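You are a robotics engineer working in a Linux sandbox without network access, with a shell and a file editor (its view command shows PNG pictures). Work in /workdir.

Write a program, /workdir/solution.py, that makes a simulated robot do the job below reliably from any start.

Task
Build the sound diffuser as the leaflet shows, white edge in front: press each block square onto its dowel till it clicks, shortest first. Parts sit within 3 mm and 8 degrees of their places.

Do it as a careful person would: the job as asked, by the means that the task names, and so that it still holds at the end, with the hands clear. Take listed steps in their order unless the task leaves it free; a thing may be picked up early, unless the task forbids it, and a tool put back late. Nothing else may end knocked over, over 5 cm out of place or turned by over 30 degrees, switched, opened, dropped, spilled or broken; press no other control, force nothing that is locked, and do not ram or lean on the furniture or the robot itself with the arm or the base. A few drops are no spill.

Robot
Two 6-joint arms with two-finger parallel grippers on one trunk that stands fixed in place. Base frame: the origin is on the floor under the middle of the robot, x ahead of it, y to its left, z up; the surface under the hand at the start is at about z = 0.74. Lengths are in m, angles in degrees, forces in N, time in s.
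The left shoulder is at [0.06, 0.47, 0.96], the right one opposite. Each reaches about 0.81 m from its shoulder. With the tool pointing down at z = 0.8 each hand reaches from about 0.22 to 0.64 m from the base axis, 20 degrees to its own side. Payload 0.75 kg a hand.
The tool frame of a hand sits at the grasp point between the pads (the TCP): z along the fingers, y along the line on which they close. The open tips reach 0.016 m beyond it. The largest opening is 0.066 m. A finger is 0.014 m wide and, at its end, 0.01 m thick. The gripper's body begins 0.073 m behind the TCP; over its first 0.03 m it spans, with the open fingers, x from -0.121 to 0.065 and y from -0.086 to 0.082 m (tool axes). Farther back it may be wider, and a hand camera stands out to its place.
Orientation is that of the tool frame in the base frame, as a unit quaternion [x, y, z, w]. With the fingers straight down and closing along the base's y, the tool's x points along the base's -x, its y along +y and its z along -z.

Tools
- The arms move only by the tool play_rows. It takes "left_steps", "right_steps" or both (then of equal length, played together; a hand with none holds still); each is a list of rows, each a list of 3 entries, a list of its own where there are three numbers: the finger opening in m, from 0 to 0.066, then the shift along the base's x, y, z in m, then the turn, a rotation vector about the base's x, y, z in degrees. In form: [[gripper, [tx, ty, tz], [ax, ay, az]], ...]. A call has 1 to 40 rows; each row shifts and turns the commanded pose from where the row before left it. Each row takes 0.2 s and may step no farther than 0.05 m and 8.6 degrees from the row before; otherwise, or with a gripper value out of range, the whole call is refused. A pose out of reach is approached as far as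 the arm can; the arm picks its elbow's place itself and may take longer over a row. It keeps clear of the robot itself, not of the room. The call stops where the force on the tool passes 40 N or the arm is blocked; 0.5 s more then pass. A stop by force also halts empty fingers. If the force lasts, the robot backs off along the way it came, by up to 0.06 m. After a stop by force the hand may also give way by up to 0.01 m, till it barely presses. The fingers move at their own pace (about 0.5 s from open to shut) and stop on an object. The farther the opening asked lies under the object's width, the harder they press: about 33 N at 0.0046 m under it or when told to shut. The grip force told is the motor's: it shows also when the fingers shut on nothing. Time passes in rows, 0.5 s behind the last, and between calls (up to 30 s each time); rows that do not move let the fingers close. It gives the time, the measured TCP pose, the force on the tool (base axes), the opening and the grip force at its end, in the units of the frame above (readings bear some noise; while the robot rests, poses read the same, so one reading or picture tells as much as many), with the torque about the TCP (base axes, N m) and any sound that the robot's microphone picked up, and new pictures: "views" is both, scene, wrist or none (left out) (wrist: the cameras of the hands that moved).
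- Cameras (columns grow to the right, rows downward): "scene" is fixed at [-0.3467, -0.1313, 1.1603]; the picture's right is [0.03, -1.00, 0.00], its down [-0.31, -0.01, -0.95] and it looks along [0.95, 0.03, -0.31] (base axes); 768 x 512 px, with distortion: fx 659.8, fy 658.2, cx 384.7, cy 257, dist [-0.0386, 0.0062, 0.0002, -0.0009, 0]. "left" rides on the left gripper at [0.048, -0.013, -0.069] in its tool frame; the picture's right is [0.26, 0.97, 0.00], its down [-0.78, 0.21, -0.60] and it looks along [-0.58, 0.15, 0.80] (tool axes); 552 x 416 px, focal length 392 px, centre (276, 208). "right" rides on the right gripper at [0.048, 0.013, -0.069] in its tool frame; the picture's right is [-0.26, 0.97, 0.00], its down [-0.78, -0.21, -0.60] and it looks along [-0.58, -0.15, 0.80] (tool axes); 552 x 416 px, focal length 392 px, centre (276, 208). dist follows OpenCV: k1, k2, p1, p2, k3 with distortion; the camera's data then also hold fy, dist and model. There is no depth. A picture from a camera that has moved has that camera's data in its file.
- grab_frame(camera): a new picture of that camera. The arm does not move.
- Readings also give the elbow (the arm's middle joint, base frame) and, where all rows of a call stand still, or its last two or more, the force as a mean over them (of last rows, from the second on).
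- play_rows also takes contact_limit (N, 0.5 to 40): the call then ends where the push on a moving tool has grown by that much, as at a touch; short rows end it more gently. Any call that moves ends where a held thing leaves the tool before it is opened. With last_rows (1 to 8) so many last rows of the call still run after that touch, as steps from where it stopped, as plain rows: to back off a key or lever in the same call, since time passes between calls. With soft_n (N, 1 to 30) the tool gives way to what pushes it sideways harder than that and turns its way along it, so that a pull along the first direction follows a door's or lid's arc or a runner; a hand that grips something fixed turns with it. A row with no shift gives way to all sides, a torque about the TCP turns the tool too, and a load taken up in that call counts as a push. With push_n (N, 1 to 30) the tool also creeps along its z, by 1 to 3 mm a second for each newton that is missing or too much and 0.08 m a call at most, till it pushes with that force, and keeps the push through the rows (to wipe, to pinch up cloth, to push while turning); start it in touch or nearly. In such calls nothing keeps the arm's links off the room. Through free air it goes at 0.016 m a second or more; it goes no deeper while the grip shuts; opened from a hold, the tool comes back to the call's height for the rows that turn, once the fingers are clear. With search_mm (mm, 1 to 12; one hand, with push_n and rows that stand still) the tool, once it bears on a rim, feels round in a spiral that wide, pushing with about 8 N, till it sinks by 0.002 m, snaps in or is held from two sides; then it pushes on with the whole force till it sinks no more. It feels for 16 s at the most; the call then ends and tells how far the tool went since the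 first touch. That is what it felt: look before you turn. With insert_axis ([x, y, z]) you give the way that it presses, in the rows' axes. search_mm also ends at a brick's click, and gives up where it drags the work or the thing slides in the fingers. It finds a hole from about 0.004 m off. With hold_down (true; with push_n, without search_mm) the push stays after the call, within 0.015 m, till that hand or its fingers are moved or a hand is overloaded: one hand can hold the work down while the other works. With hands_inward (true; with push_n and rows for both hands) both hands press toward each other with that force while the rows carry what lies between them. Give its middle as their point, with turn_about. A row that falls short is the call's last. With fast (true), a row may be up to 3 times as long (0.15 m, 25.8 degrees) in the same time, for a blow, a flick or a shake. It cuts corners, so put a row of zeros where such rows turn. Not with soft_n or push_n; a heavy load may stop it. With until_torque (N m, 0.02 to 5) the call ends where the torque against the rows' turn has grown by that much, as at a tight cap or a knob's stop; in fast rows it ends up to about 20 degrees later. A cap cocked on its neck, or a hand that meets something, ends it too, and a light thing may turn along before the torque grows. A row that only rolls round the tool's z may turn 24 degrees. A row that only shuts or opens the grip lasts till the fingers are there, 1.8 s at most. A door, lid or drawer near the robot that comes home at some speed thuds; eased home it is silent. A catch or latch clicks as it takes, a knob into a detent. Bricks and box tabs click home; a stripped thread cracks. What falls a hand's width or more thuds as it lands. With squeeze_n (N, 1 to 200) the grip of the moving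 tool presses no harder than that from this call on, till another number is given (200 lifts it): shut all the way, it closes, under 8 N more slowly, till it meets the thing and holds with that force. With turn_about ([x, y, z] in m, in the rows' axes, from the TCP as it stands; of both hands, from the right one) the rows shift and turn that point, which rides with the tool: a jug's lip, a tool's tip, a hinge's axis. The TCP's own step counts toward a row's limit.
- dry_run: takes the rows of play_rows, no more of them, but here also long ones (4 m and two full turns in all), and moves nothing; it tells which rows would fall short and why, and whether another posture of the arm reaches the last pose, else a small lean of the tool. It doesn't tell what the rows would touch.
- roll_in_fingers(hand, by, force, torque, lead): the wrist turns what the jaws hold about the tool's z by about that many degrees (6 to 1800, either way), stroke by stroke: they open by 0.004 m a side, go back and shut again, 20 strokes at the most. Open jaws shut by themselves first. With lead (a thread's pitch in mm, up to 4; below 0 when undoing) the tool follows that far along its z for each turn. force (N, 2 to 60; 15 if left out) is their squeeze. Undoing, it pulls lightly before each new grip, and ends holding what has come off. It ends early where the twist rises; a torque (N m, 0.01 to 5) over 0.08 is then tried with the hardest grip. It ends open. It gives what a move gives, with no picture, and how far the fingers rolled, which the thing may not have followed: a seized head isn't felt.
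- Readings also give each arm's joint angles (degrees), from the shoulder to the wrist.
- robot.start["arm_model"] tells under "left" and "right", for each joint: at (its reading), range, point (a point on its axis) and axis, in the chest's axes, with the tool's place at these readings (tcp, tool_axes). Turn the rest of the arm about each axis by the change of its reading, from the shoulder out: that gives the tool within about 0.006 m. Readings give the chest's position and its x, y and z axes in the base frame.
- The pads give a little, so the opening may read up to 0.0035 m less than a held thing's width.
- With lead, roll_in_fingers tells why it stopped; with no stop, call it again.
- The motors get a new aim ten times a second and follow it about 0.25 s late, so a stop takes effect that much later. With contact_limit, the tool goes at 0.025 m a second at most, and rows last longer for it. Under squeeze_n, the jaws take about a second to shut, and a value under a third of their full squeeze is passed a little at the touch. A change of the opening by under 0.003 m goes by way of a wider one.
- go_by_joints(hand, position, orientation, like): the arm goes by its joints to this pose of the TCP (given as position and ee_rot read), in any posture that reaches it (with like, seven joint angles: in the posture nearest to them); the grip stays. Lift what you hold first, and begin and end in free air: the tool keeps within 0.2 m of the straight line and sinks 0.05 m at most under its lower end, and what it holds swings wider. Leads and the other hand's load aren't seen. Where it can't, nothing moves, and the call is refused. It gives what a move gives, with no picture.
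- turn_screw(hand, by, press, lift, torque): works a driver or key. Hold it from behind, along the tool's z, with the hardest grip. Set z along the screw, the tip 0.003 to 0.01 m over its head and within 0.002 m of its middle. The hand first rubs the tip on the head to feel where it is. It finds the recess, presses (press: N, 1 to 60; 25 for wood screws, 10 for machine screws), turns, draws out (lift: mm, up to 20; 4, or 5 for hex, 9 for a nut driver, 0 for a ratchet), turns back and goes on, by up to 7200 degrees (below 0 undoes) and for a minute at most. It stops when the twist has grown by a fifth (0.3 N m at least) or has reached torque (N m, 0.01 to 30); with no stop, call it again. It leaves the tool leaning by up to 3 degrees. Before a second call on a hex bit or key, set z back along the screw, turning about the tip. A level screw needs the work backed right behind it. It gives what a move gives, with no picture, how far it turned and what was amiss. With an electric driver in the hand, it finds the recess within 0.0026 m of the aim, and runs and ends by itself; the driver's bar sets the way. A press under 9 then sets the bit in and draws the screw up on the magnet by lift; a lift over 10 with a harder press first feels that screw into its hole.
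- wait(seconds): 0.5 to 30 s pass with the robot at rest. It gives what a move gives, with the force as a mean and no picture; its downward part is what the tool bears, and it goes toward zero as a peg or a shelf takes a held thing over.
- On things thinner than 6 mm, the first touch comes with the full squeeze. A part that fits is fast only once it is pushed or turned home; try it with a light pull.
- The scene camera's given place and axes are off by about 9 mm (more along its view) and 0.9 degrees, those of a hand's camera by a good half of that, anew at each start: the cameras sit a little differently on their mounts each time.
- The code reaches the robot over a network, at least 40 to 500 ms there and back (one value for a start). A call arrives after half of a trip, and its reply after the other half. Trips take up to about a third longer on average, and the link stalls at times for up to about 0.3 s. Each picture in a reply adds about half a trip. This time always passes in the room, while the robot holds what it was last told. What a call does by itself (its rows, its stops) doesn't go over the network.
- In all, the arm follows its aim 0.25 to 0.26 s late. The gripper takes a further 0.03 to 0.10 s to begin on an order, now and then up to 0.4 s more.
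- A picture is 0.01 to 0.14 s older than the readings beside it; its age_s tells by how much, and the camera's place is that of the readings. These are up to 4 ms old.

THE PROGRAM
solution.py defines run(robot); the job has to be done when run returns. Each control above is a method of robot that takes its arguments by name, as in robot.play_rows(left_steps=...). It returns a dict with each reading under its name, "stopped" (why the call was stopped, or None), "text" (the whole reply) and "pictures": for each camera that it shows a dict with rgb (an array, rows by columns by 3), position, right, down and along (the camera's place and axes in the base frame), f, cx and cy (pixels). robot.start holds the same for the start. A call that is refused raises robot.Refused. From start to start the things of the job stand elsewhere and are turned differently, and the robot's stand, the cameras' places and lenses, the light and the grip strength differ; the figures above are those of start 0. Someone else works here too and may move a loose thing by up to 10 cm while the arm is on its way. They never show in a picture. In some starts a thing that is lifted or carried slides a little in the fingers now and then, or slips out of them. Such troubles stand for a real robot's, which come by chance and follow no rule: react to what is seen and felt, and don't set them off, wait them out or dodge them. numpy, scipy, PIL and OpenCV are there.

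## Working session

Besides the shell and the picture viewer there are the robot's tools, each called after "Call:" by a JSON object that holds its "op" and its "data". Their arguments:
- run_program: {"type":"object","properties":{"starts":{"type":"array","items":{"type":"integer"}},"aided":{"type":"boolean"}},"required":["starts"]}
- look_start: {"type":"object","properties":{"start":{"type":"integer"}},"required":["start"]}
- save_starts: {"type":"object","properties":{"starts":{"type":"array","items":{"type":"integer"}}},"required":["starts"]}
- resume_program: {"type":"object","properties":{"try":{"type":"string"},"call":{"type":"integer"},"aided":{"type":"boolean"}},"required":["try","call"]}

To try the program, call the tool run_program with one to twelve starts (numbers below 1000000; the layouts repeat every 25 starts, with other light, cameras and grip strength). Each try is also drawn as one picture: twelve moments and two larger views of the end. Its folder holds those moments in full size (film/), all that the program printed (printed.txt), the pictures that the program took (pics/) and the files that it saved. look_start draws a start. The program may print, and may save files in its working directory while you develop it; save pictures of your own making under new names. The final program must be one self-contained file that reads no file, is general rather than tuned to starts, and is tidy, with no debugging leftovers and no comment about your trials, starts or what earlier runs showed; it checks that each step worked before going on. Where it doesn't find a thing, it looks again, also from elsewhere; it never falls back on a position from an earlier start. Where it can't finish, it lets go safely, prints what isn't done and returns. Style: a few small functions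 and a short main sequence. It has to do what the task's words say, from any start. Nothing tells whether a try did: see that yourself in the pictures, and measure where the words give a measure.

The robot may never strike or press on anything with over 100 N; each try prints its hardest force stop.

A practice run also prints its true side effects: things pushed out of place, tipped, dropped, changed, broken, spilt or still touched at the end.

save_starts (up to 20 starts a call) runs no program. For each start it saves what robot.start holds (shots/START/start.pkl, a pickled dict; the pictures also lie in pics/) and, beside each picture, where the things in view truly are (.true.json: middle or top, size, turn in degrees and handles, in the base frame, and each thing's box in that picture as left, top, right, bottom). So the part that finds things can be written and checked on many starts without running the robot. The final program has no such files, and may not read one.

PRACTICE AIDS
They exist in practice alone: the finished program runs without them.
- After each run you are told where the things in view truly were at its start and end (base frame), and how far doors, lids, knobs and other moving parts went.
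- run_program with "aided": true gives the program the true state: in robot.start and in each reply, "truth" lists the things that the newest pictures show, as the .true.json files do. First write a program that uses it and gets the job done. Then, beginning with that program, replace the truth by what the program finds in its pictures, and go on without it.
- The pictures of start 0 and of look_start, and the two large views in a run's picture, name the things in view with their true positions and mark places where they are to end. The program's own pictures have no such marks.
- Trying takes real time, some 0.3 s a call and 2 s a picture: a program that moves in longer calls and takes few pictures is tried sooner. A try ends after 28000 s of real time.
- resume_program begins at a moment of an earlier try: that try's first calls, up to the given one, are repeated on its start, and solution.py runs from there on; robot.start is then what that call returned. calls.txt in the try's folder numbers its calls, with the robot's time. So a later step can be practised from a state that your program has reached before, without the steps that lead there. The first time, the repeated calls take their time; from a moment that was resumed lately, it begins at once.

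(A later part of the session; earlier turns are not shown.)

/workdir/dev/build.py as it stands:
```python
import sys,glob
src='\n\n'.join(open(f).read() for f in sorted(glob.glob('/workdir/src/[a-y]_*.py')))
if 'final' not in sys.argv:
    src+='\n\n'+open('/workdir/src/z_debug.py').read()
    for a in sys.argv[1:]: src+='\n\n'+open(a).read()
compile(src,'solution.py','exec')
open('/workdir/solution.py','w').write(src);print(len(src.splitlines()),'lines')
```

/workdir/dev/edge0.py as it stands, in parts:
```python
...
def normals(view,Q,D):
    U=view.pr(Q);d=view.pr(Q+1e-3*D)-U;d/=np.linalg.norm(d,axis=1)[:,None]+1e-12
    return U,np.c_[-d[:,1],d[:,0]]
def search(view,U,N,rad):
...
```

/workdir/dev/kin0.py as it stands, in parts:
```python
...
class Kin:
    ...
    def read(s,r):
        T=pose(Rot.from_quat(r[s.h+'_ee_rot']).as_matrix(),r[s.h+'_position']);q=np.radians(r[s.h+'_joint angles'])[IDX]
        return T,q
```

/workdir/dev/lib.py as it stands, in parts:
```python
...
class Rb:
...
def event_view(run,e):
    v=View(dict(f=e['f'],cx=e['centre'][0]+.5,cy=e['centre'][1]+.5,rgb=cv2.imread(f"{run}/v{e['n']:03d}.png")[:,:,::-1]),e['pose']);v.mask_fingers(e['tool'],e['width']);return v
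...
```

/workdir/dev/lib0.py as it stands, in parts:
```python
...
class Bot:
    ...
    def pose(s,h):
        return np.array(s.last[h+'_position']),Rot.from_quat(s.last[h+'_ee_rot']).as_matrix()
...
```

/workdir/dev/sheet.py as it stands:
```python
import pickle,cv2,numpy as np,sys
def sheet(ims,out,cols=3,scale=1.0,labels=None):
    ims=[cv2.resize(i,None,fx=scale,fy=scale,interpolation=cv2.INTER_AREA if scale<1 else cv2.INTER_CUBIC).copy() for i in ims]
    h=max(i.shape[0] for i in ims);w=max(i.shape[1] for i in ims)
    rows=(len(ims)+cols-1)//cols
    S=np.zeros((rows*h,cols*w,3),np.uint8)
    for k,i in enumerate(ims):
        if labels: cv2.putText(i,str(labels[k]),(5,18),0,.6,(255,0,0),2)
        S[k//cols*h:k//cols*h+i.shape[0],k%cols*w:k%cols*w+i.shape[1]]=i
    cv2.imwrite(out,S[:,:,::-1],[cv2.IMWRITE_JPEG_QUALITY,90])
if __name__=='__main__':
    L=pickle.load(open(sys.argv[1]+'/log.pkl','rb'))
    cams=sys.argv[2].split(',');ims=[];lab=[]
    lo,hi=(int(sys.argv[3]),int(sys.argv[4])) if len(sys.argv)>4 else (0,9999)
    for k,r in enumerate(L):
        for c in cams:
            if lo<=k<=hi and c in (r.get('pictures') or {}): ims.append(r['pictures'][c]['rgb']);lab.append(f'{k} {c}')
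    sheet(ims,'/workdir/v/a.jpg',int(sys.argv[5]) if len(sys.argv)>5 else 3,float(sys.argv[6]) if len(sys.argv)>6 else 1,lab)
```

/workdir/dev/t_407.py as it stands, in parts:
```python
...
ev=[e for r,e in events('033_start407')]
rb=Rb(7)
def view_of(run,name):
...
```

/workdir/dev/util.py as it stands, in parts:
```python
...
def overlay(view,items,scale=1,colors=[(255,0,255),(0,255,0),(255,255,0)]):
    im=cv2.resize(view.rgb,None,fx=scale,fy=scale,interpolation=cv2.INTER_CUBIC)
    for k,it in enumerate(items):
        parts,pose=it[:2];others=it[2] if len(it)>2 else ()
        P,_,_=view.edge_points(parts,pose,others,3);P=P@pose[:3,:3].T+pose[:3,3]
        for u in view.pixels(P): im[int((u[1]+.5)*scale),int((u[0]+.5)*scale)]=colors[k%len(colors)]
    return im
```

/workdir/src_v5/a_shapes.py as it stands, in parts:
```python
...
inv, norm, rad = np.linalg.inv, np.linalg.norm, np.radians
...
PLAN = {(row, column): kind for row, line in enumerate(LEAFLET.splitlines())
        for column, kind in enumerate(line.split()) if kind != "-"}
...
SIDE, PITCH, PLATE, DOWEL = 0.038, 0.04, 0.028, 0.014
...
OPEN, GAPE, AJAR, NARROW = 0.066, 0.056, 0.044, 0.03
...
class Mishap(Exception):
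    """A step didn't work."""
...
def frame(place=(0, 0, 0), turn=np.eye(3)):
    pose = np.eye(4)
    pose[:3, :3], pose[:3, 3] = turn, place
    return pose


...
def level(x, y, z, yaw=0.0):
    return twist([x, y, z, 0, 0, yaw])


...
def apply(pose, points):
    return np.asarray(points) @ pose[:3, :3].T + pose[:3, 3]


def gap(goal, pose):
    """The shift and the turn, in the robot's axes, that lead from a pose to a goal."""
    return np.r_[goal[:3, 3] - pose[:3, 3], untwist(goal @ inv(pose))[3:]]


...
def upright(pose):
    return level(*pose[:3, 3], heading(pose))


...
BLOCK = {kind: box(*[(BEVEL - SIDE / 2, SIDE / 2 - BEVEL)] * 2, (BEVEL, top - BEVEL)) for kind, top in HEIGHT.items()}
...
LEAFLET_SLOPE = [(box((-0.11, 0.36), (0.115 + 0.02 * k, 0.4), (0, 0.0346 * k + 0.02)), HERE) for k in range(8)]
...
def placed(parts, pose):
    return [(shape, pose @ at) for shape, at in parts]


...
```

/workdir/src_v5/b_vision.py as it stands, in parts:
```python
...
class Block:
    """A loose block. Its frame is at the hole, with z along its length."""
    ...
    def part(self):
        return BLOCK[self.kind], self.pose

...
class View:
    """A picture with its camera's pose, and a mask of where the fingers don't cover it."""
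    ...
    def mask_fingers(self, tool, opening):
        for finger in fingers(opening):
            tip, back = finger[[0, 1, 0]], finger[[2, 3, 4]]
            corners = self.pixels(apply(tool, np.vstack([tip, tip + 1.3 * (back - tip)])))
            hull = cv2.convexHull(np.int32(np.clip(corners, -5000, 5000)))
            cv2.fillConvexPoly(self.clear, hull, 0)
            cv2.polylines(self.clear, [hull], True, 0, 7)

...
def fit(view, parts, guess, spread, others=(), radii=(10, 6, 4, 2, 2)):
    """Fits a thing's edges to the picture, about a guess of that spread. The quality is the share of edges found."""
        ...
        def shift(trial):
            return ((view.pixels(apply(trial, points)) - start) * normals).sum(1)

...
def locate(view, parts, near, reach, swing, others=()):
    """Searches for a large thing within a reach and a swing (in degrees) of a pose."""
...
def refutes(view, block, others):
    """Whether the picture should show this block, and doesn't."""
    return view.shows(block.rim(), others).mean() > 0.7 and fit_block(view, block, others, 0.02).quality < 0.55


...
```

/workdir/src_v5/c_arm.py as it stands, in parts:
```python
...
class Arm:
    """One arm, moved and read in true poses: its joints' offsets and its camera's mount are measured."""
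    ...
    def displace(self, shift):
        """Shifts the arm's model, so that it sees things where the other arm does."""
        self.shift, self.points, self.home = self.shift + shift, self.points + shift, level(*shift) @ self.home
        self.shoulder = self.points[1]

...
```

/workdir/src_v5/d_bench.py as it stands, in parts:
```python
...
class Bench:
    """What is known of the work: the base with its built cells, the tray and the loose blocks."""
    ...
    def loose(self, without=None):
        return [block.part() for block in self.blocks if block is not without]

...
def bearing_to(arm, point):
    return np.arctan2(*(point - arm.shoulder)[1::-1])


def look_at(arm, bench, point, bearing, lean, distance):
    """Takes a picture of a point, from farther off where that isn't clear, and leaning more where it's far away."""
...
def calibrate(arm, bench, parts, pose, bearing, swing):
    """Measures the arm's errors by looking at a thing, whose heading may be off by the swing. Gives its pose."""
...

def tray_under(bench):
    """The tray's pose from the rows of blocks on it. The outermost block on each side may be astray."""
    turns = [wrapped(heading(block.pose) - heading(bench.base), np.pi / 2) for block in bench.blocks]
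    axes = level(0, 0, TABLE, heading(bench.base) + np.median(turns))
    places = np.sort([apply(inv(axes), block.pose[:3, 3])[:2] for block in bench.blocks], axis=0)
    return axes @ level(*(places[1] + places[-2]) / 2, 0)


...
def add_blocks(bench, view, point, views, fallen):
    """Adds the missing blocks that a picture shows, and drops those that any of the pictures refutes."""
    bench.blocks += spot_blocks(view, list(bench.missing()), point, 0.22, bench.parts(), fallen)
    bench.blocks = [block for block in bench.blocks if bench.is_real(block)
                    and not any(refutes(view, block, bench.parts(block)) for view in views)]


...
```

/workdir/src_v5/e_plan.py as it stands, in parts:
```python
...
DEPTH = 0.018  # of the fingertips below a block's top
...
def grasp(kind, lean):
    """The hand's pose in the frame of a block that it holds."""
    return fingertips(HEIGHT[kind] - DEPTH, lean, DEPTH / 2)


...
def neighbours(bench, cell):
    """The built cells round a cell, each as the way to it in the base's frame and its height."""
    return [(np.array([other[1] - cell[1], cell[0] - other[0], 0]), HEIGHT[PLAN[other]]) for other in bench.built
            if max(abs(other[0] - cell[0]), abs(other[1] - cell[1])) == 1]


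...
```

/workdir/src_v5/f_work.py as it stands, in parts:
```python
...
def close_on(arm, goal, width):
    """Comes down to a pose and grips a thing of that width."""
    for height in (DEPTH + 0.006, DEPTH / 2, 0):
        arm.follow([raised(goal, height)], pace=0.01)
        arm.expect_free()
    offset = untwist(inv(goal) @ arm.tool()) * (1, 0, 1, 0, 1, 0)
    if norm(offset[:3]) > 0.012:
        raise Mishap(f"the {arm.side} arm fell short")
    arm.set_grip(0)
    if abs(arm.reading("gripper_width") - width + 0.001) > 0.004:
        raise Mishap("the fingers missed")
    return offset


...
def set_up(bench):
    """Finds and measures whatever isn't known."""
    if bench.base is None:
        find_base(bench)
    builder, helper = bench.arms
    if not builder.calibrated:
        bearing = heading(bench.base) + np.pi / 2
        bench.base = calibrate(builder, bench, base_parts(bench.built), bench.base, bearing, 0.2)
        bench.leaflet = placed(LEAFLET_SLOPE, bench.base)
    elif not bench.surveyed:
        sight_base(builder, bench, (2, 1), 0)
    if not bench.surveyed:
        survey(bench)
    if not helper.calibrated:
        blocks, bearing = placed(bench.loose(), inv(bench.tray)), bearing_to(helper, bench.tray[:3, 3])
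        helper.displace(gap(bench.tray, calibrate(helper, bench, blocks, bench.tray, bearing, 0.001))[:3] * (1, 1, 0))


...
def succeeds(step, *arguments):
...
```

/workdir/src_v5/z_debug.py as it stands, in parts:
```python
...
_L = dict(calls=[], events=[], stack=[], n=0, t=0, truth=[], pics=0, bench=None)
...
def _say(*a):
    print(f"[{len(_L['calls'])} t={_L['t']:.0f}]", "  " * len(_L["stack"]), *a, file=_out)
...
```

```bash
cd /workdir/dev; cat > t_407b.py <<'E'
from t_407 import *
last=ev[-1]
print('tray',last['tray'][:3,3],'shift',[e['shift'] for e in ev if e['side']=='left'][-1])
for n in ['374_left','376_left','480_left','489_left','511_right','512_right','513_right','520_right','522_right','553_left','562_left','563_left','571_left','620_left']:
    v=view_of('032_start407',n);d=v.pose[:3,:3]@(0,-.18,1);e=v.pose[:3,3];t=(0.809-e[2])/d[2]
    print(n,'aim',(e+t*d)*1000,'dist %.2f'%t)
b=Bench(rb);b.base=last['base'];b.tray=last['tray'];b.leaflet=placed(LEAFLET_SLOPE,last['leaflet']);b.built=set(PLAN)-{(2,0),(2,3)}
for pair in (('559','560'),('568','569'),('578','579'),('616','617')):
    b.blocks=[];views=[]
    for n in pair:
        views.append(view_of('032_start407',n+'_right'))
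        for _ in range(2): add_blocks(b,views[-1],b.tray[:3,3],views,False)
    print(pair,[(k.kind,(k.pose[:3,3]*1000).round(),round(float(k.quality),2)) for k in b.blocks])
E
python t_407b.py
```

```text
tray [0.42 0.09 0.74] shift [-0.01 -0.01  0.  ]
374_left aim [365.06 182.99 809.  ] dist 0.24
376_left aim [363.12 173.18 809.  ] dist 0.14
480_left aim [461.66 190.72 809.  ] dist 0.25
489_left aim [452.55 195.87 809.  ] dist 0.17
511_right aim [451.03  20.13 809.  ] dist 0.26
512_right aim [442.72  12.72 809.  ] dist 0.15
513_right aim [447.16  20.15 809.  ] dist 0.20
520_right aim [387.67  58.48 809.  ] dist 0.26
522_right aim [391.66  62.58 809.  ] dist 0.15
553_left aim [458.55 192.45 809.  ] dist 0.25
562_left aim [356.69 287.7  809.  ] dist 0.16
563_left aim [375.61 280.3  809.  ] dist 0.21
571_left aim [363.53 285.18 809.  ] dist 0.17
620_left aim [468.58 199.02 809.  ] dist 0.16
('559', '560') [('long', array([417., 236., 749.]), 0.98), ('long', array([516., 140., 748.]), 0.98)]
('568', '569') [('long', array([417., 235., 750.]), 0.98), ('long', array([517., 140., 748.]), 0.98)]
('578', '579') [('long', array([417., 235., 749.]), 0.96), ('long', array([517., 140., 748.]), 0.98)]
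('616', '617') [('long', array([417., 236., 749.]), 0.95), ('long', array([516., 140., 748.]), 0.97)]
```

```bash
cd /workdir/dev; ls ../runs/032_start407/pics/*.png | head -24 | xargs -n1 basename | tr '\n' ' '; echo; grep -A22 "calibrate left" ../runs/033_start407/log.txt | grep -v picture | cut -c1-110 | head -12; cat > t_407c.py <<'E'
from t_407 import *
e0=[e for e in ev if e['side']=='left' and 'calibrate' in e['stack']][0]
parts=placed([(BLOCK[k],p) for k,p in e0['blocks']],inv(e0['tray']))
names=sorted(os.path.basename(f)[:-4] for f in glob.glob('/workdir/runs/032_start407/pics/*left.png'))[1:7]
print(e0['tray'][:3,3]*1000)
for n in names:
    d=json.load(open(f'/workdir/runs/032_start407/pics/{n}.json'));d['rgb']=cv2.imread(f'/workdir/runs/032_start407/pics/{n}.png')[:,:,::-1]
    arm=Arm(rb,'left');p0=rb.start['pictures']['left']
    cam=lambda p: frame(p['position'],Rotation.from_matrix(np.transpose([p['right'],p['down'],p['along']])).as_matrix())
    tool=cam(d)@inv(inv(arm.tool())@cam(p0))
    v=View(d,tool@e0['mount']);v.mask_fingers(tool,OPEN)
    print(n,[('%.3f'%r,'q%.2f'%s.quality,s.count,(gap(s.pose,e0['tray'])[:3]*1000).round().tolist()) for r in (.045,.08) for s in [locate(v,parts,e0['tray'],r,9)]])
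E
python t_407c.py
```

```text
000_left.png 000_right.png 000_scene.png 003_right.png 004_right.png 006_right.png 008_right.png 009_right.png 011_right.png 012_right.png 014_right.png 018_left.png 019_left.png 021_left.png 023_left.png 024_left.png 026_left.png 031_right.png 033_right.png 038_right.png 054_right.png 068_right.png 069_right.png 074_right.png 
[9 t=75]  calibrate left
[11 t=96]     -> fit q 0.58 n 1585 (434.4 66.5 743.4 y-38.9 t5.6)
[12 t=103]     -> fit q 0.73 n 1621 (426.4 96.3 740.0 y-43.8 t0.3)
[13 t=111]     -> fit q 0.52 n 1444 (428.8 94.1 740.0 y-44.1 t0.7)
[14 t=118]     -> fit q 0.60 n 1287 (427.6 93.1 741.1 y-44.3 t0.2)
[15 t=125]     -> fit q 0.54 n 1626 (430.2 93.0 738.5 y-44.3 t0.4)
[15 t=125]    residuals [0.8 0.7 0.3 0.5 0.3]
[16 t=132]     -> fit q 0.65 n 1426 (433.7 95.0 739.2 y-44.3 t0.2)
[16 t=132]    residuals [0.8 0.5 0.3 0.5 0.4 0.4]
[16 t=132]   -> (433.1 94.9 738.8 y-44.3 t0.0) errors [-0.4  0.3 -0.1 -3.8  3.2 -4.4]
[16 t=132]  sight_base 
[20 t=148]     -> fit q 0.91 n 465 (542.4 -141.5 739.9 y-48.3 t0.2)
[419.01  89.   740.  ]
018_left [('0.045', 'q0.59', 1587, [15.0, -22.0, 3.0]), ('0.080', 'q0.58', 1587, [15.0, -22.0, 3.0])]
019_left [('0.045', 'q0.73', 1481, [4.0, -14.0, -3.0]), ('0.080', 'q0.73', 1486, [4.0, -14.0, -3.0])]
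021_left [('0.045', 'q0.58', 1523, [21.0, -18.0, 7.0]), ('0.080', 'q0.58', 1517, [21.0, -18.0, 7.0])]
023_left [('0.045', 'q0.63', 1542, [15.0, -19.0, 2.0]), ('0.080', 'q0.63', 1541, [15.0, -19.0, 2.0])]
024_left [('0.045', 'q0.58', 1693, [36.0, -3.0, 13.0]), ('0.080', 'q0.59', 1694, [36.0, -3.0, 13.0])]
026_left [('0.045', 'q0.59', 1637, [18.0, -12.0, 5.0]), ('0.080', 'q0.62', 1434, [-37.0, 30.0, 2.0])]
```

```bash
cd /workdir/dev; cat > t_shift.py <<'E'
from lib import *
import re
rows=[]
for f in sorted(glob.glob('/workdir/runs/0[23]*/log.txt')):
    t=open(f).read()
    m=re.search(r'calibrate left(.*?)errors',t,re.S);tr=re.search(r'tray \(([-\d.]+) ([-\d.]+)',t)
    if not m or not tr: continue
    fits=re.findall(r'fit q ([\d.]+) n (\d+) \(([-\d.]+) ([-\d.]+)',m.group(1));end=re.findall(r'-> \(([-\d.]+) ([-\d.]+)',m.group(1))
    if not end or not fits: continue
    T=np.float64(tr.groups());F=np.float64(fits)
    rows.append((norm(F[0,2:]-T),norm(np.float64(end[-1])-T),F[:,0].mean(),F[:,0].min(),f[14:26]))
R=np.array([r[:4] for r in rows]);print(len(R));print('first offset',np.sort(R[:,0])[-12:]);print('final shift',np.sort(R[:,1])[-12:]);print('mean q',np.sort(R[:,2])[:12]);print('min q',np.sort(R[:,3])[:12])
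E
python t_shift.py
```

```text
68
first offset [27.39 28.52 28.63 29.72 30.61 30.73 30.79 32.75 33.74 34.22 34.44 34.79]
final shift [17.01 17.21 17.43 17.6  18.18 18.58 20.25 26.34 26.5  28.01 29.25 29.42]
mean q [0.55 0.56 0.56 0.6  0.6  0.62 0.63 0.63 0.63 0.64 0.65 0.66]
min q [0.27 0.49 0.49 0.5  0.52 0.54 0.55 0.56 0.58 0.58 0.58 0.59]
```

```bash
cd /workdir/dev; cat > t_407d.py <<'E'
from t_407 import *
def aim(v,z=0.768):
    d=v.pose[:3,:3]@(0,-.18,1);e=v.pose[:3,3];return ((e+(z-e[2])/d[2]*d)[:2]*1000).round()
for run in ('032_start407','033_start407'):
    names=sorted(os.path.basename(f)[:-4] for f in glob.glob(f'/workdir/runs/{run}/pics/*left.png'))[1:7]
    print(run,[aim(view_of(run,n)).tolist() for n in names])
e0=[e for e in ev if e['side']=='left' and 'calibrate' in e['stack']][0]
parts=placed([(BLOCK[k],p) for k,p in e0['blocks']],inv(e0['tray']))
ims=[]
for n in ('018_left','019_left','021_left','023_left','024_left','026_left'):
    v=view_of('032_start407',n);out=[]
    for dx,dy in ((0,0),(-.069,0),(.069,0)):
        s=locate(v,parts,e0['tray']@level(dx,dy,0),.02,6);out.append('q%.2f n%d'%(s.quality,s.count))
        if dx==0 and len(ims)<3: ims.append(overlay(v,[(parts,s.pose)]))
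    print(n,out)
cv2.imwrite('/workdir/v/a.jpg',np.hstack(ims)[:,:,::-1])
E
python t_407d.py
```

```text
032_start407 [[398.0, 118.0], [381.0, 132.0], [362.0, 145.0], [370.0, 138.0], [369.0, 132.0], [365.0, 144.0]]
033_start407 [[398.0, 118.0], [427.0, 84.0], [412.0, 96.0], [421.0, 91.0], [420.0, 86.0], [416.0, 97.0]]
018_left ['q0.58 n1587', 'q0.57 n1220', 'q0.37 n1640']
019_left ['q0.72 n1478', 'q0.55 n1613', 'q0.53 n1254']
021_left ['q0.58 n1518', 'q0.46 n1450', 'q0.48 n1210']
023_left ['q0.63 n1538', 'q0.58 n1285', 'q0.42 n1149']
024_left ['q0.58 n1694', 'q0.47 n1515', 'q0.48 n1356']
026_left ['q0.59 n1634', 'q0.61 n1432', 'q0.47 n1337']
```

```bash
cd /workdir/dev; cat > t_alias.py <<'E'
from lib import *
from multiprocessing import Pool
def one(run):
    ev=[e for e in pickle.load(open(run+'/log.pkl','rb'))['events'] if e['side']=='left' and 'calibrate' in e['stack']]
    if len(ev)<2 or ev[0]['tray'] is None: return None
    e=ev[0];parts=placed([(BLOCK[k],p) for k,p in e['blocks']],inv(e['tray']));v=event_view(run,e)
    fits=[locate(v,parts,e['tray'],.035,9)]
    fits+=[locate(v,parts,fits[0].pose@level(dx,0,0) if False else upright(fits[0].pose@level(dx,0,0)),.015,6) for dx in (-.069,.069)]
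    return run[14:],[(float(s.quality),s.count) for s in fits]
if __name__=='__main__':
    runs=[os.path.dirname(f) for f in sorted(glob.glob('/workdir/runs/0[23]*/log.pkl'))]
    R=[r for r in Pool(2).map(one,runs) if r];pickle.dump(R,open('alias.pkl','wb'))
    for name,f in (('share',lambda q,n:q),('q*n',lambda q,n:q*n),('(q-.3)n',lambda q,n:(q-.3)*n),('(q-.2)n',lambda q,n:(q-.2)*n)):
        m=sorted((max(f(*x) for x in r[1][1:])/f(*r[1][0]),r[0]) for r in R)
        print(name,len(m),['%.2f %s'%x for x in m[-5:]],'median %.2f'%m[len(m)//2][0])
E
time python t_alias.py
```

```text
share 68 ['1.12 022_start1', '1.13 031_start231', '1.17 033_start407', '1.17 029_start133', '1.22 028_start91'] median 1.02
q*n 68 ['1.07 031_start300', '1.07 020_start6', '1.09 029_start69', '1.10 022_start1', '1.13 027_start67'] median 0.93
(q-.3)n 68 ['1.03 022_start1', '1.03 028_start91', '1.03 029_start133', '1.04 033_start407', '1.06 027_start67'] median 0.81
(q-.2)n 68 ['1.00 020_start6', '1.01 031_start300', '1.03 029_start69', '1.07 022_start1', '1.09 027_start67'] median 0.85
real	3m6.899s
user	5m26.785s
sys	0m4.289s
```

```bash
cd /workdir/dev; cat > t_alias2.py <<'E'
from lib import *
from multiprocessing import Pool
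rb=Rb(7)
def one(run):
    E=pickle.load(open(run+'/log.pkl','rb'))['events']
    ev=[e for e in E if e['side']=='left' and 'calibrate' in e['stack']][-6:]
    later=[e for e in E if e['side']=='left' and ev and e['n']>ev[-1]['n']]
    if len(ev)<6 or ev[0]['tray'] is None: return None
    arm=Arm(rb,'left');tray=ev[0]['tray'];parts=placed([(BLOCK[k],p) for k,p in ev[0]['blocks']],inv(tray))
    views=[event_view(run,e) for e in ev];sight=[]
    pose=tray
    for i,(e,v) in enumerate(zip(ev,views)):
        arm.angles=e['angles'];v.pose=arm.tool()@e['mount']
        s=locate(v,parts,pose,0.025 if i>1 else 0.035,9)
        if s.quality>.45: sight.append((arm.angles,s._replace(pose=inv(arm.tool())@s.pose)));pose=arm.calibrate(sight,pose,.001)
    for e,v in zip(ev,views): v.pose=arm.tool(e['angles'])@e['mount']
    out=[]
    for dx in (0,-.069,.069):
        P=pose@level(dx,0,0);B=[Block(k,P@inv(tray)@p) for k,p in ev[0]['blocks']]
        ref=np.array([[refutes(v,b,[o.part() for o in B if o is not b]) for b in B] for v in views])
        F=[fit(v,parts,P,[.003]*3+[.01]*3,radii=(6,4,2,2)) for v in views]
        out.append((ref.sum(1),[(float(s.quality),s.count) for s in F]))
    return run[14:],(inv(tray)@pose)[:2,3],out
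if __name__=='__main__':
    runs=[os.path.dirname(f) for f in sorted(glob.glob('/workdir/runs/0[23]*/log.pkl'))]
    R=[r for r in Pool(2).map(one,runs) if r];pickle.dump(R,open('alias2.pkl','wb'))
E
time python t_alias2.py; python - <<'E'
import pickle,numpy as np
np.set_printoptions(precision=2,suppress=True,linewidth=220)
R=pickle.load(open('/workdir/dev/alias2.pkl','rb'));print(len(R))
S=np.array([r[1] for r in R])*1000;print('shift x',np.sort(S[:,0])[[0,1,2,3,-4,-3,-2,-1]],S.std(0))
ref=np.array([[o[0] for o in r[2]] for r in R]);print('refuted total: true max',np.sort(ref[:,0].sum(1))[-5:],'false- min',np.sort(ref[:,1].sum(1))[:5],'false+ min',np.sort(ref[:,2].sum(1))[:5])
print('margin',np.sort(ref[:,1:].sum(2).min(1)-ref[:,0].sum(1))[:8]);print('per view mean',ref.mean(0))
Q=np.array([[o[1] for o in r[2]] for r in R]);q,n=Q[...,0],Q[...,1]
for name,s in(('q',q),('(q-.3)n',(q-.3)*n)):
    print(name,'sum',np.sort(s.sum(2)[:,1:].max(1)/s.sum(2)[:,0])[-4:],'per view worst',(s[:,1:].max(1)/s[:,0]).max(0))
E
```

```text
Still running in the background as job /tmp/bash_jobs.1000/90148af13eb0 (pid 5861).
```

```bash
J=/tmp/bash_jobs.1000/90148af13eb0; cat $J/rc 2>/dev/null; cat $J/stdout $J/stderr; ps aux | grep t_alias | head -4 | cut -c1-120
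```

```text
0
68
shift x [-54.27 -27.08 -24.7  -24.36  12.63  12.66  12.8   14.88] [12.23  8.06]
refuted total: true max [0 0 0 1 2] false- min [0 0 0 0 0] false+ min [ 0 10 12 12 12]
margin [-1  0  0  0  0  0  0  0]
per view mean [[0.   0.01 0.   0.   0.03 0.  ]
 [0.01 0.18 0.15 0.01 0.03 0.  ]
 [3.29 2.5  2.34 0.53 3.51 2.26]]
q sum [1.08 1.09 1.1  1.11] per view worst [1.19 1.17 1.28 1.25 1.14 1.17]
(q-.3)n sum [0.9  0.91 1.   1.27] per view worst [1.25 1.2  1.61 1.3  1.34 1.3 ]

real	13m23.559s
user	23m37.279s
sys	0m7.262s
agent     5898  0.0  0.0   4320  2592 ?        S    01:41   0:00 grep t_alias
```

```bash
cd /workdir/dev; cat > t_aims.py <<'E'
import json,glob,os,sys,numpy as np
def cams(run):
    out=[]
    for f in sorted(glob.glob(run+'/pics/*_*.json')):
        if 'true' in f or 'scene' in f: continue
        d=json.load(open(f));n=os.path.basename(f)[:-5].split('_');out.append((int(n[0]),n[1][0],np.array(d['position']),np.array(d['along'])-.18*np.array(d['down'])))
    return out
def aim(c,z=.768): return (c[2]+(z-c[2][2])/c[3][2]*c[3])[:2]*1000
if __name__=='__main__':
    for run in sorted(glob.glob('/workdir/runs/03[02]_*')):
        L=[c for c in cams(run) if c[1]=='l'][1:7];A=[aim(c) for c in L]
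        print(run[18:],int(np.linalg.norm(np.mean(A[2:],0)-A[0])),end='; ')
    print()
    for s,hi in(('408',200),('416',800)):
        print(s,' '.join(f"{c[0]}{c[1]}:{c[2][2]*100:.0f}" for c in cams('/workdir/runs/032_start'+s) if 30<c[0]<hi))
E
python t_aims.py
```

```text
start201 17; start202 15; start204 8; start206 17; start209 20; start212 12; start215 45; start218 12; start219 14; start220 20; start222 5; start223 13; start400 8; start403 2; start405 23; start407 33; start408 14; start410 9; start411 25; start413 12; start414 14; start416 23; start421 13; start424 1; 
408 31l:93 36r:90 51r:90 54l:102 57l:89 67r:95 68r:104 69r:104 73l:96 76l:89 77l:97 91l:89 104r:95 105r:104 107r:105 110r:90 124r:90 126r:89 127r:100 132r:87 146r:85 159r:90 160r:100 165r:86 179r:87 184r:85 191r:85
416 31l:93 36r:91 51r:91 53r:90 54r:102 59r:87 74r:85 87r:90 88r:101 93r:87 107r:88 120r:90 122r:101 126r:87 138r:98 139r:105 141r:107 144r:90 145r:100 149r:87 163r:88 178r:84 179r:100 184r:87 198r:86 208r:90 209r:102 213r:89 223r:89 239r:90 240r:101 244r:89 254r:89 269l:100 272l:89 286l:87 297r:90 298r:102 301r:89 311r:91 326l:100 329l:89 343l:87 353r:90 354r:102 358r:89 368r:91 384l:102 385l:93 397l:90 408r:91 409r:104 411r:90 419r:94 438l:102 440l:91 452l:89 463r:90 464r:104 466r:90 474r:94 493l:102 495l:91 507l:89 517r:91 518r:104 520r:90 527r:97 542r:90 548r:89 555l:101 557l:91 569l:89 578r:90 579r:103 582r:90 590r:96 607l:103 608l:95 620l:92 628r:91 629r:105 630r:92 636r:99 659l:104 660l:94 671l:92 679r:91 680r:105 681r:92 688r:102 720l:104 721l:94 727l:91 736r:91 737r:105 738r:92 744r:100 757r:93 762r:93 774r:98
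```

```bash
cd /workdir/dev; cat > t_graze.py <<'E'
from lib import *
def dense(opening):
    P=[]
    for back,across,side in product(np.linspace(0,.09,46),np.linspace(-1,1,9),(-1,1)):
        w,t=0.007+0.25*back,max(0.01,0.004+0.42*back);P.append((0.002+across*w,side*(opening/2+t),0.0175-back))
    return np.array(P)
D=dense(GAPE);rows=[]
for f in glob.glob('/workdir/runs/03[13]_*/log.pkl')+glob.glob('/workdir/runs/02[89]_*/log.pkl'):
    L=pickle.load(open(f,'rb'));C=L['calls']
    for i,c in enumerate(C):
        if c['stack'][-1:]==['close_on'] and 'pick' in c['stack'] and C[i-1]['stack'][-1]=='close_on' and C[i-2]['stack'][-1]=='close_on' and C[i-3]['stack'][-1]!='close_on':
            e=[e for e in L['events'] if e['call']<=i][-1];T=c['tool']
            B=sorted(e['blocks'],key=lambda b:norm(b[1][:2,3]-T[:2,3]))
            pts=apply(T,D);cl=min([(apply(inv(p),pts)@BLOCK[k].normals.T-BLOCK[k].offsets).max(1).min() for k,p in B[1:]]+[.05])
            rows.append((c['force'][2],cl*1000,-np.degrees(np.arcsin(T[2,0])),(T[2,3]-(B[0][1]@grasp(B[0][0],-np.arcsin(T[2,0])))[2,3])*1000,B[0][0],c['side'],f[14:-8],i))
rows.sort(reverse=True);print(len(rows))
for r in rows[:10]: print('F %.1f clear %.1f lean %.0f high %.1f'%r[:4],*r[4:])
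R=np.array([r[:4] for r in rows])
for lo,hi in((-20,0),(0,2),(2,4),(4,8),(8,99)):
    m=(R[:,1]>=lo)&(R[:,1]<hi)
    if m.any(): print(lo,hi,m.sum(),'F mean %.1f max %.1f'%(R[m,0].mean(),R[m,0].max()))
E
python t_graze.py
```

```text
627
F 10.1 clear 0.2 lean 36 high 7.1 short right 031_start206 32
F 7.9 clear 2.2 lean 40 high 6.8 short right 031_start311 30
F 4.3 clear 5.4 lean 40 high 1.8 short right 033_start416 49
F 4.0 clear 50.0 lean 48 high 28.0 long left 028_start80 776
F 3.7 clear 22.3 lean 16 high 0.2 long left 029_start121 608
F 3.7 clear 5.3 lean 40 high 0.4 short right 031_start314 33
F 3.6 clear 43.1 lean 44 high -1.5 low right 028_start83 297
F 3.4 clear 50.0 lean 16 high -0.4 long right 033_start407 527
F 3.3 clear 50.0 lean 40 high 0.3 long right 031_start311 471
F 3.3 clear 8.9 lean 20 high 3.3 tall right 031_start231 302
0 2 1 F mean 10.1 max 10.1
2 4 9 F mean 2.8 max 7.9
4 8 203 F mean 2.0 max 4.3
8 99 414 F mean 1.9 max 4.0
```

```bash
cd /workdir; python - <<'E'
import re
def sub(path,a,b):
    s=open(path).read();assert s.count(a)==1,(path,a,s.count(a));open(path,'w').write(s.replace(a,b))
F,D='src/f_work.py','src/d_bench.py'
sub(F,'''    """Comes down to a pose and grips a thing of that width."""
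    for height in (DEPTH + 0.006, DEPTH / 2, 0):
''','''    """Comes down to a pose and grips a thing of that width. The fingers narrow on the way, to clear its neighbours."""
    for height, narrowing in ((DEPTH + 0.006, 0), (DEPTH / 2, 0.004), (0, 0.006)):
        arm.grip -= narrowing
''')
sub(F,'''        blocks, bearing = placed(bench.loose(), inv(bench.tray)), bearing_to(helper, bench.tray[:3, 3])
        helper.displace(gap(bench.tray, calibrate(helper, bench, blocks, bench.tray, bearing, 0.001))[:3] * (1, 1, 0))
''','''        align(helper, bench)
''')
sub(D,'''def tray_under(bench):''','''def align(helper, bench):
    """Calibrates the helper on the loose blocks, and shifts its model till it sees them where the builder does.

    The rows repeat, so it takes a picture of both their ends to tell which block is which.
    """
    blocks, bearing = placed(bench.loose(), inv(bench.tray)), bearing_to(helper, bench.tray[:3, 3])
    calibrate(helper, bench, blocks, bench.tray, bearing, 0.001)
    near_end = apply(level(*bench.tray[:3, 3], bearing), (-0.08, 0, PLATE))
    seen = locate(look_at(helper, bench, near_end, bearing, 0, 0.35), blocks, bench.tray, 0.05, 3)
    if seen.quality < 0.45:
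        helper.calibrated = False
        raise Mishap("the two arms don't see the same blocks")
    helper.displace(gap(bench.tray, seen.pose)[:3] * (1, 1, 0))


def tray_under(bench):''')
E
cat > dev/x_align.py <<'E'
_cal0 = calibrate
def calibrate(arm, *a):
    r = _cal0(arm, *a); _L["cal"] = r; return r
_align0 = align
def align(helper, bench):
    _L["stack"].append("align"); s0 = helper.shift.copy()
    try: _align0(helper, bench)
    finally: _L["stack"].pop()
    v = _L["view"]; parts = placed(bench.loose(), inv(bench.tray)); d = helper.shift - s0
    t0 = _tm.process_time()
    F = [locate(v, parts, level(*-d) @ bench.tray @ level(dx, 0, 0), .012, 3) for dx in (0, -.069, .069)]
    _say("ALIGN shift", d * 1000, "cal", gap(bench.tray, _L["cal"])[:2] * 1000, ["q%.2f n%d" % (s.quality, s.count) for s in F])
E
cd dev; cat > t_lat.py <<'E'
from lib import *
R=[]
for f in glob.glob('/workdir/runs/03[13]_*/log.pkl')+glob.glob('/workdir/runs/02[89]_*/log.pkl'):
    C=pickle.load(open(f,'rb'))['calls']
    for i,c in enumerate(C[:-4]):
        if c['stack'][-1:]==['close_on'] and 'pick' in c['stack'] and C[i-1]['stack'][-1]!='close_on' and C[i+3]['stack'][-1]=='close_on':
            R.append([(inv(C[i+3]['tool'])@C[i+k]['tool'])[1,3]*1000 for k in range(3)])
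R=abs(np.array(R));print(len(R),np.percentile(R,[50,99,100],axis=0))
E
python t_lat.py; cd ..; python dev/build.py dev/x_align.py; awk 'length>120' src/[a-f]_*.py | wc -l
```

```text
626 [[0.88 0.78 0.3 ]
 [3.7  4.37 1.54]
 [6.53 5.87 2.02]]
1590 lines
0
```

```bash
cd /workdir; python - <<'E'
p='src/f_work.py';s=open(p).read()
a='''The fingers narrow on the way, to clear its neighbours."""
    for height, narrowing in ((DEPTH + 0.006, 0), (DEPTH / 2, 0.004), (0, 0.006)):
'''
b='''Once beside it the fingers narrow, to clear others."""
    for height, narrowing in ((DEPTH + 0.006, 0), (DEPTH / 2, 0), (0, 0.008)):
'''
assert a in s;open(p,'w').write(s.replace(a,b))
E
awk 'length>120' src/[a-f]_*.py | wc -l
cat > dev/x_short.py <<'E'
class _Stop(Exception): pass
_next0 = build_next
def build_next(bench):
    if len(bench.built) >= 1: raise _Stop()
    _next0(bench)
_run1 = _run
def _run(robot):
    try: _run1(robot)
    except _Stop: succeeds(_L["bench"].park, _L["bench"].arms[0])
E
python dev/build.py dev/x_align.py dev/x_short.py
```

```text
0
1601 lines
```

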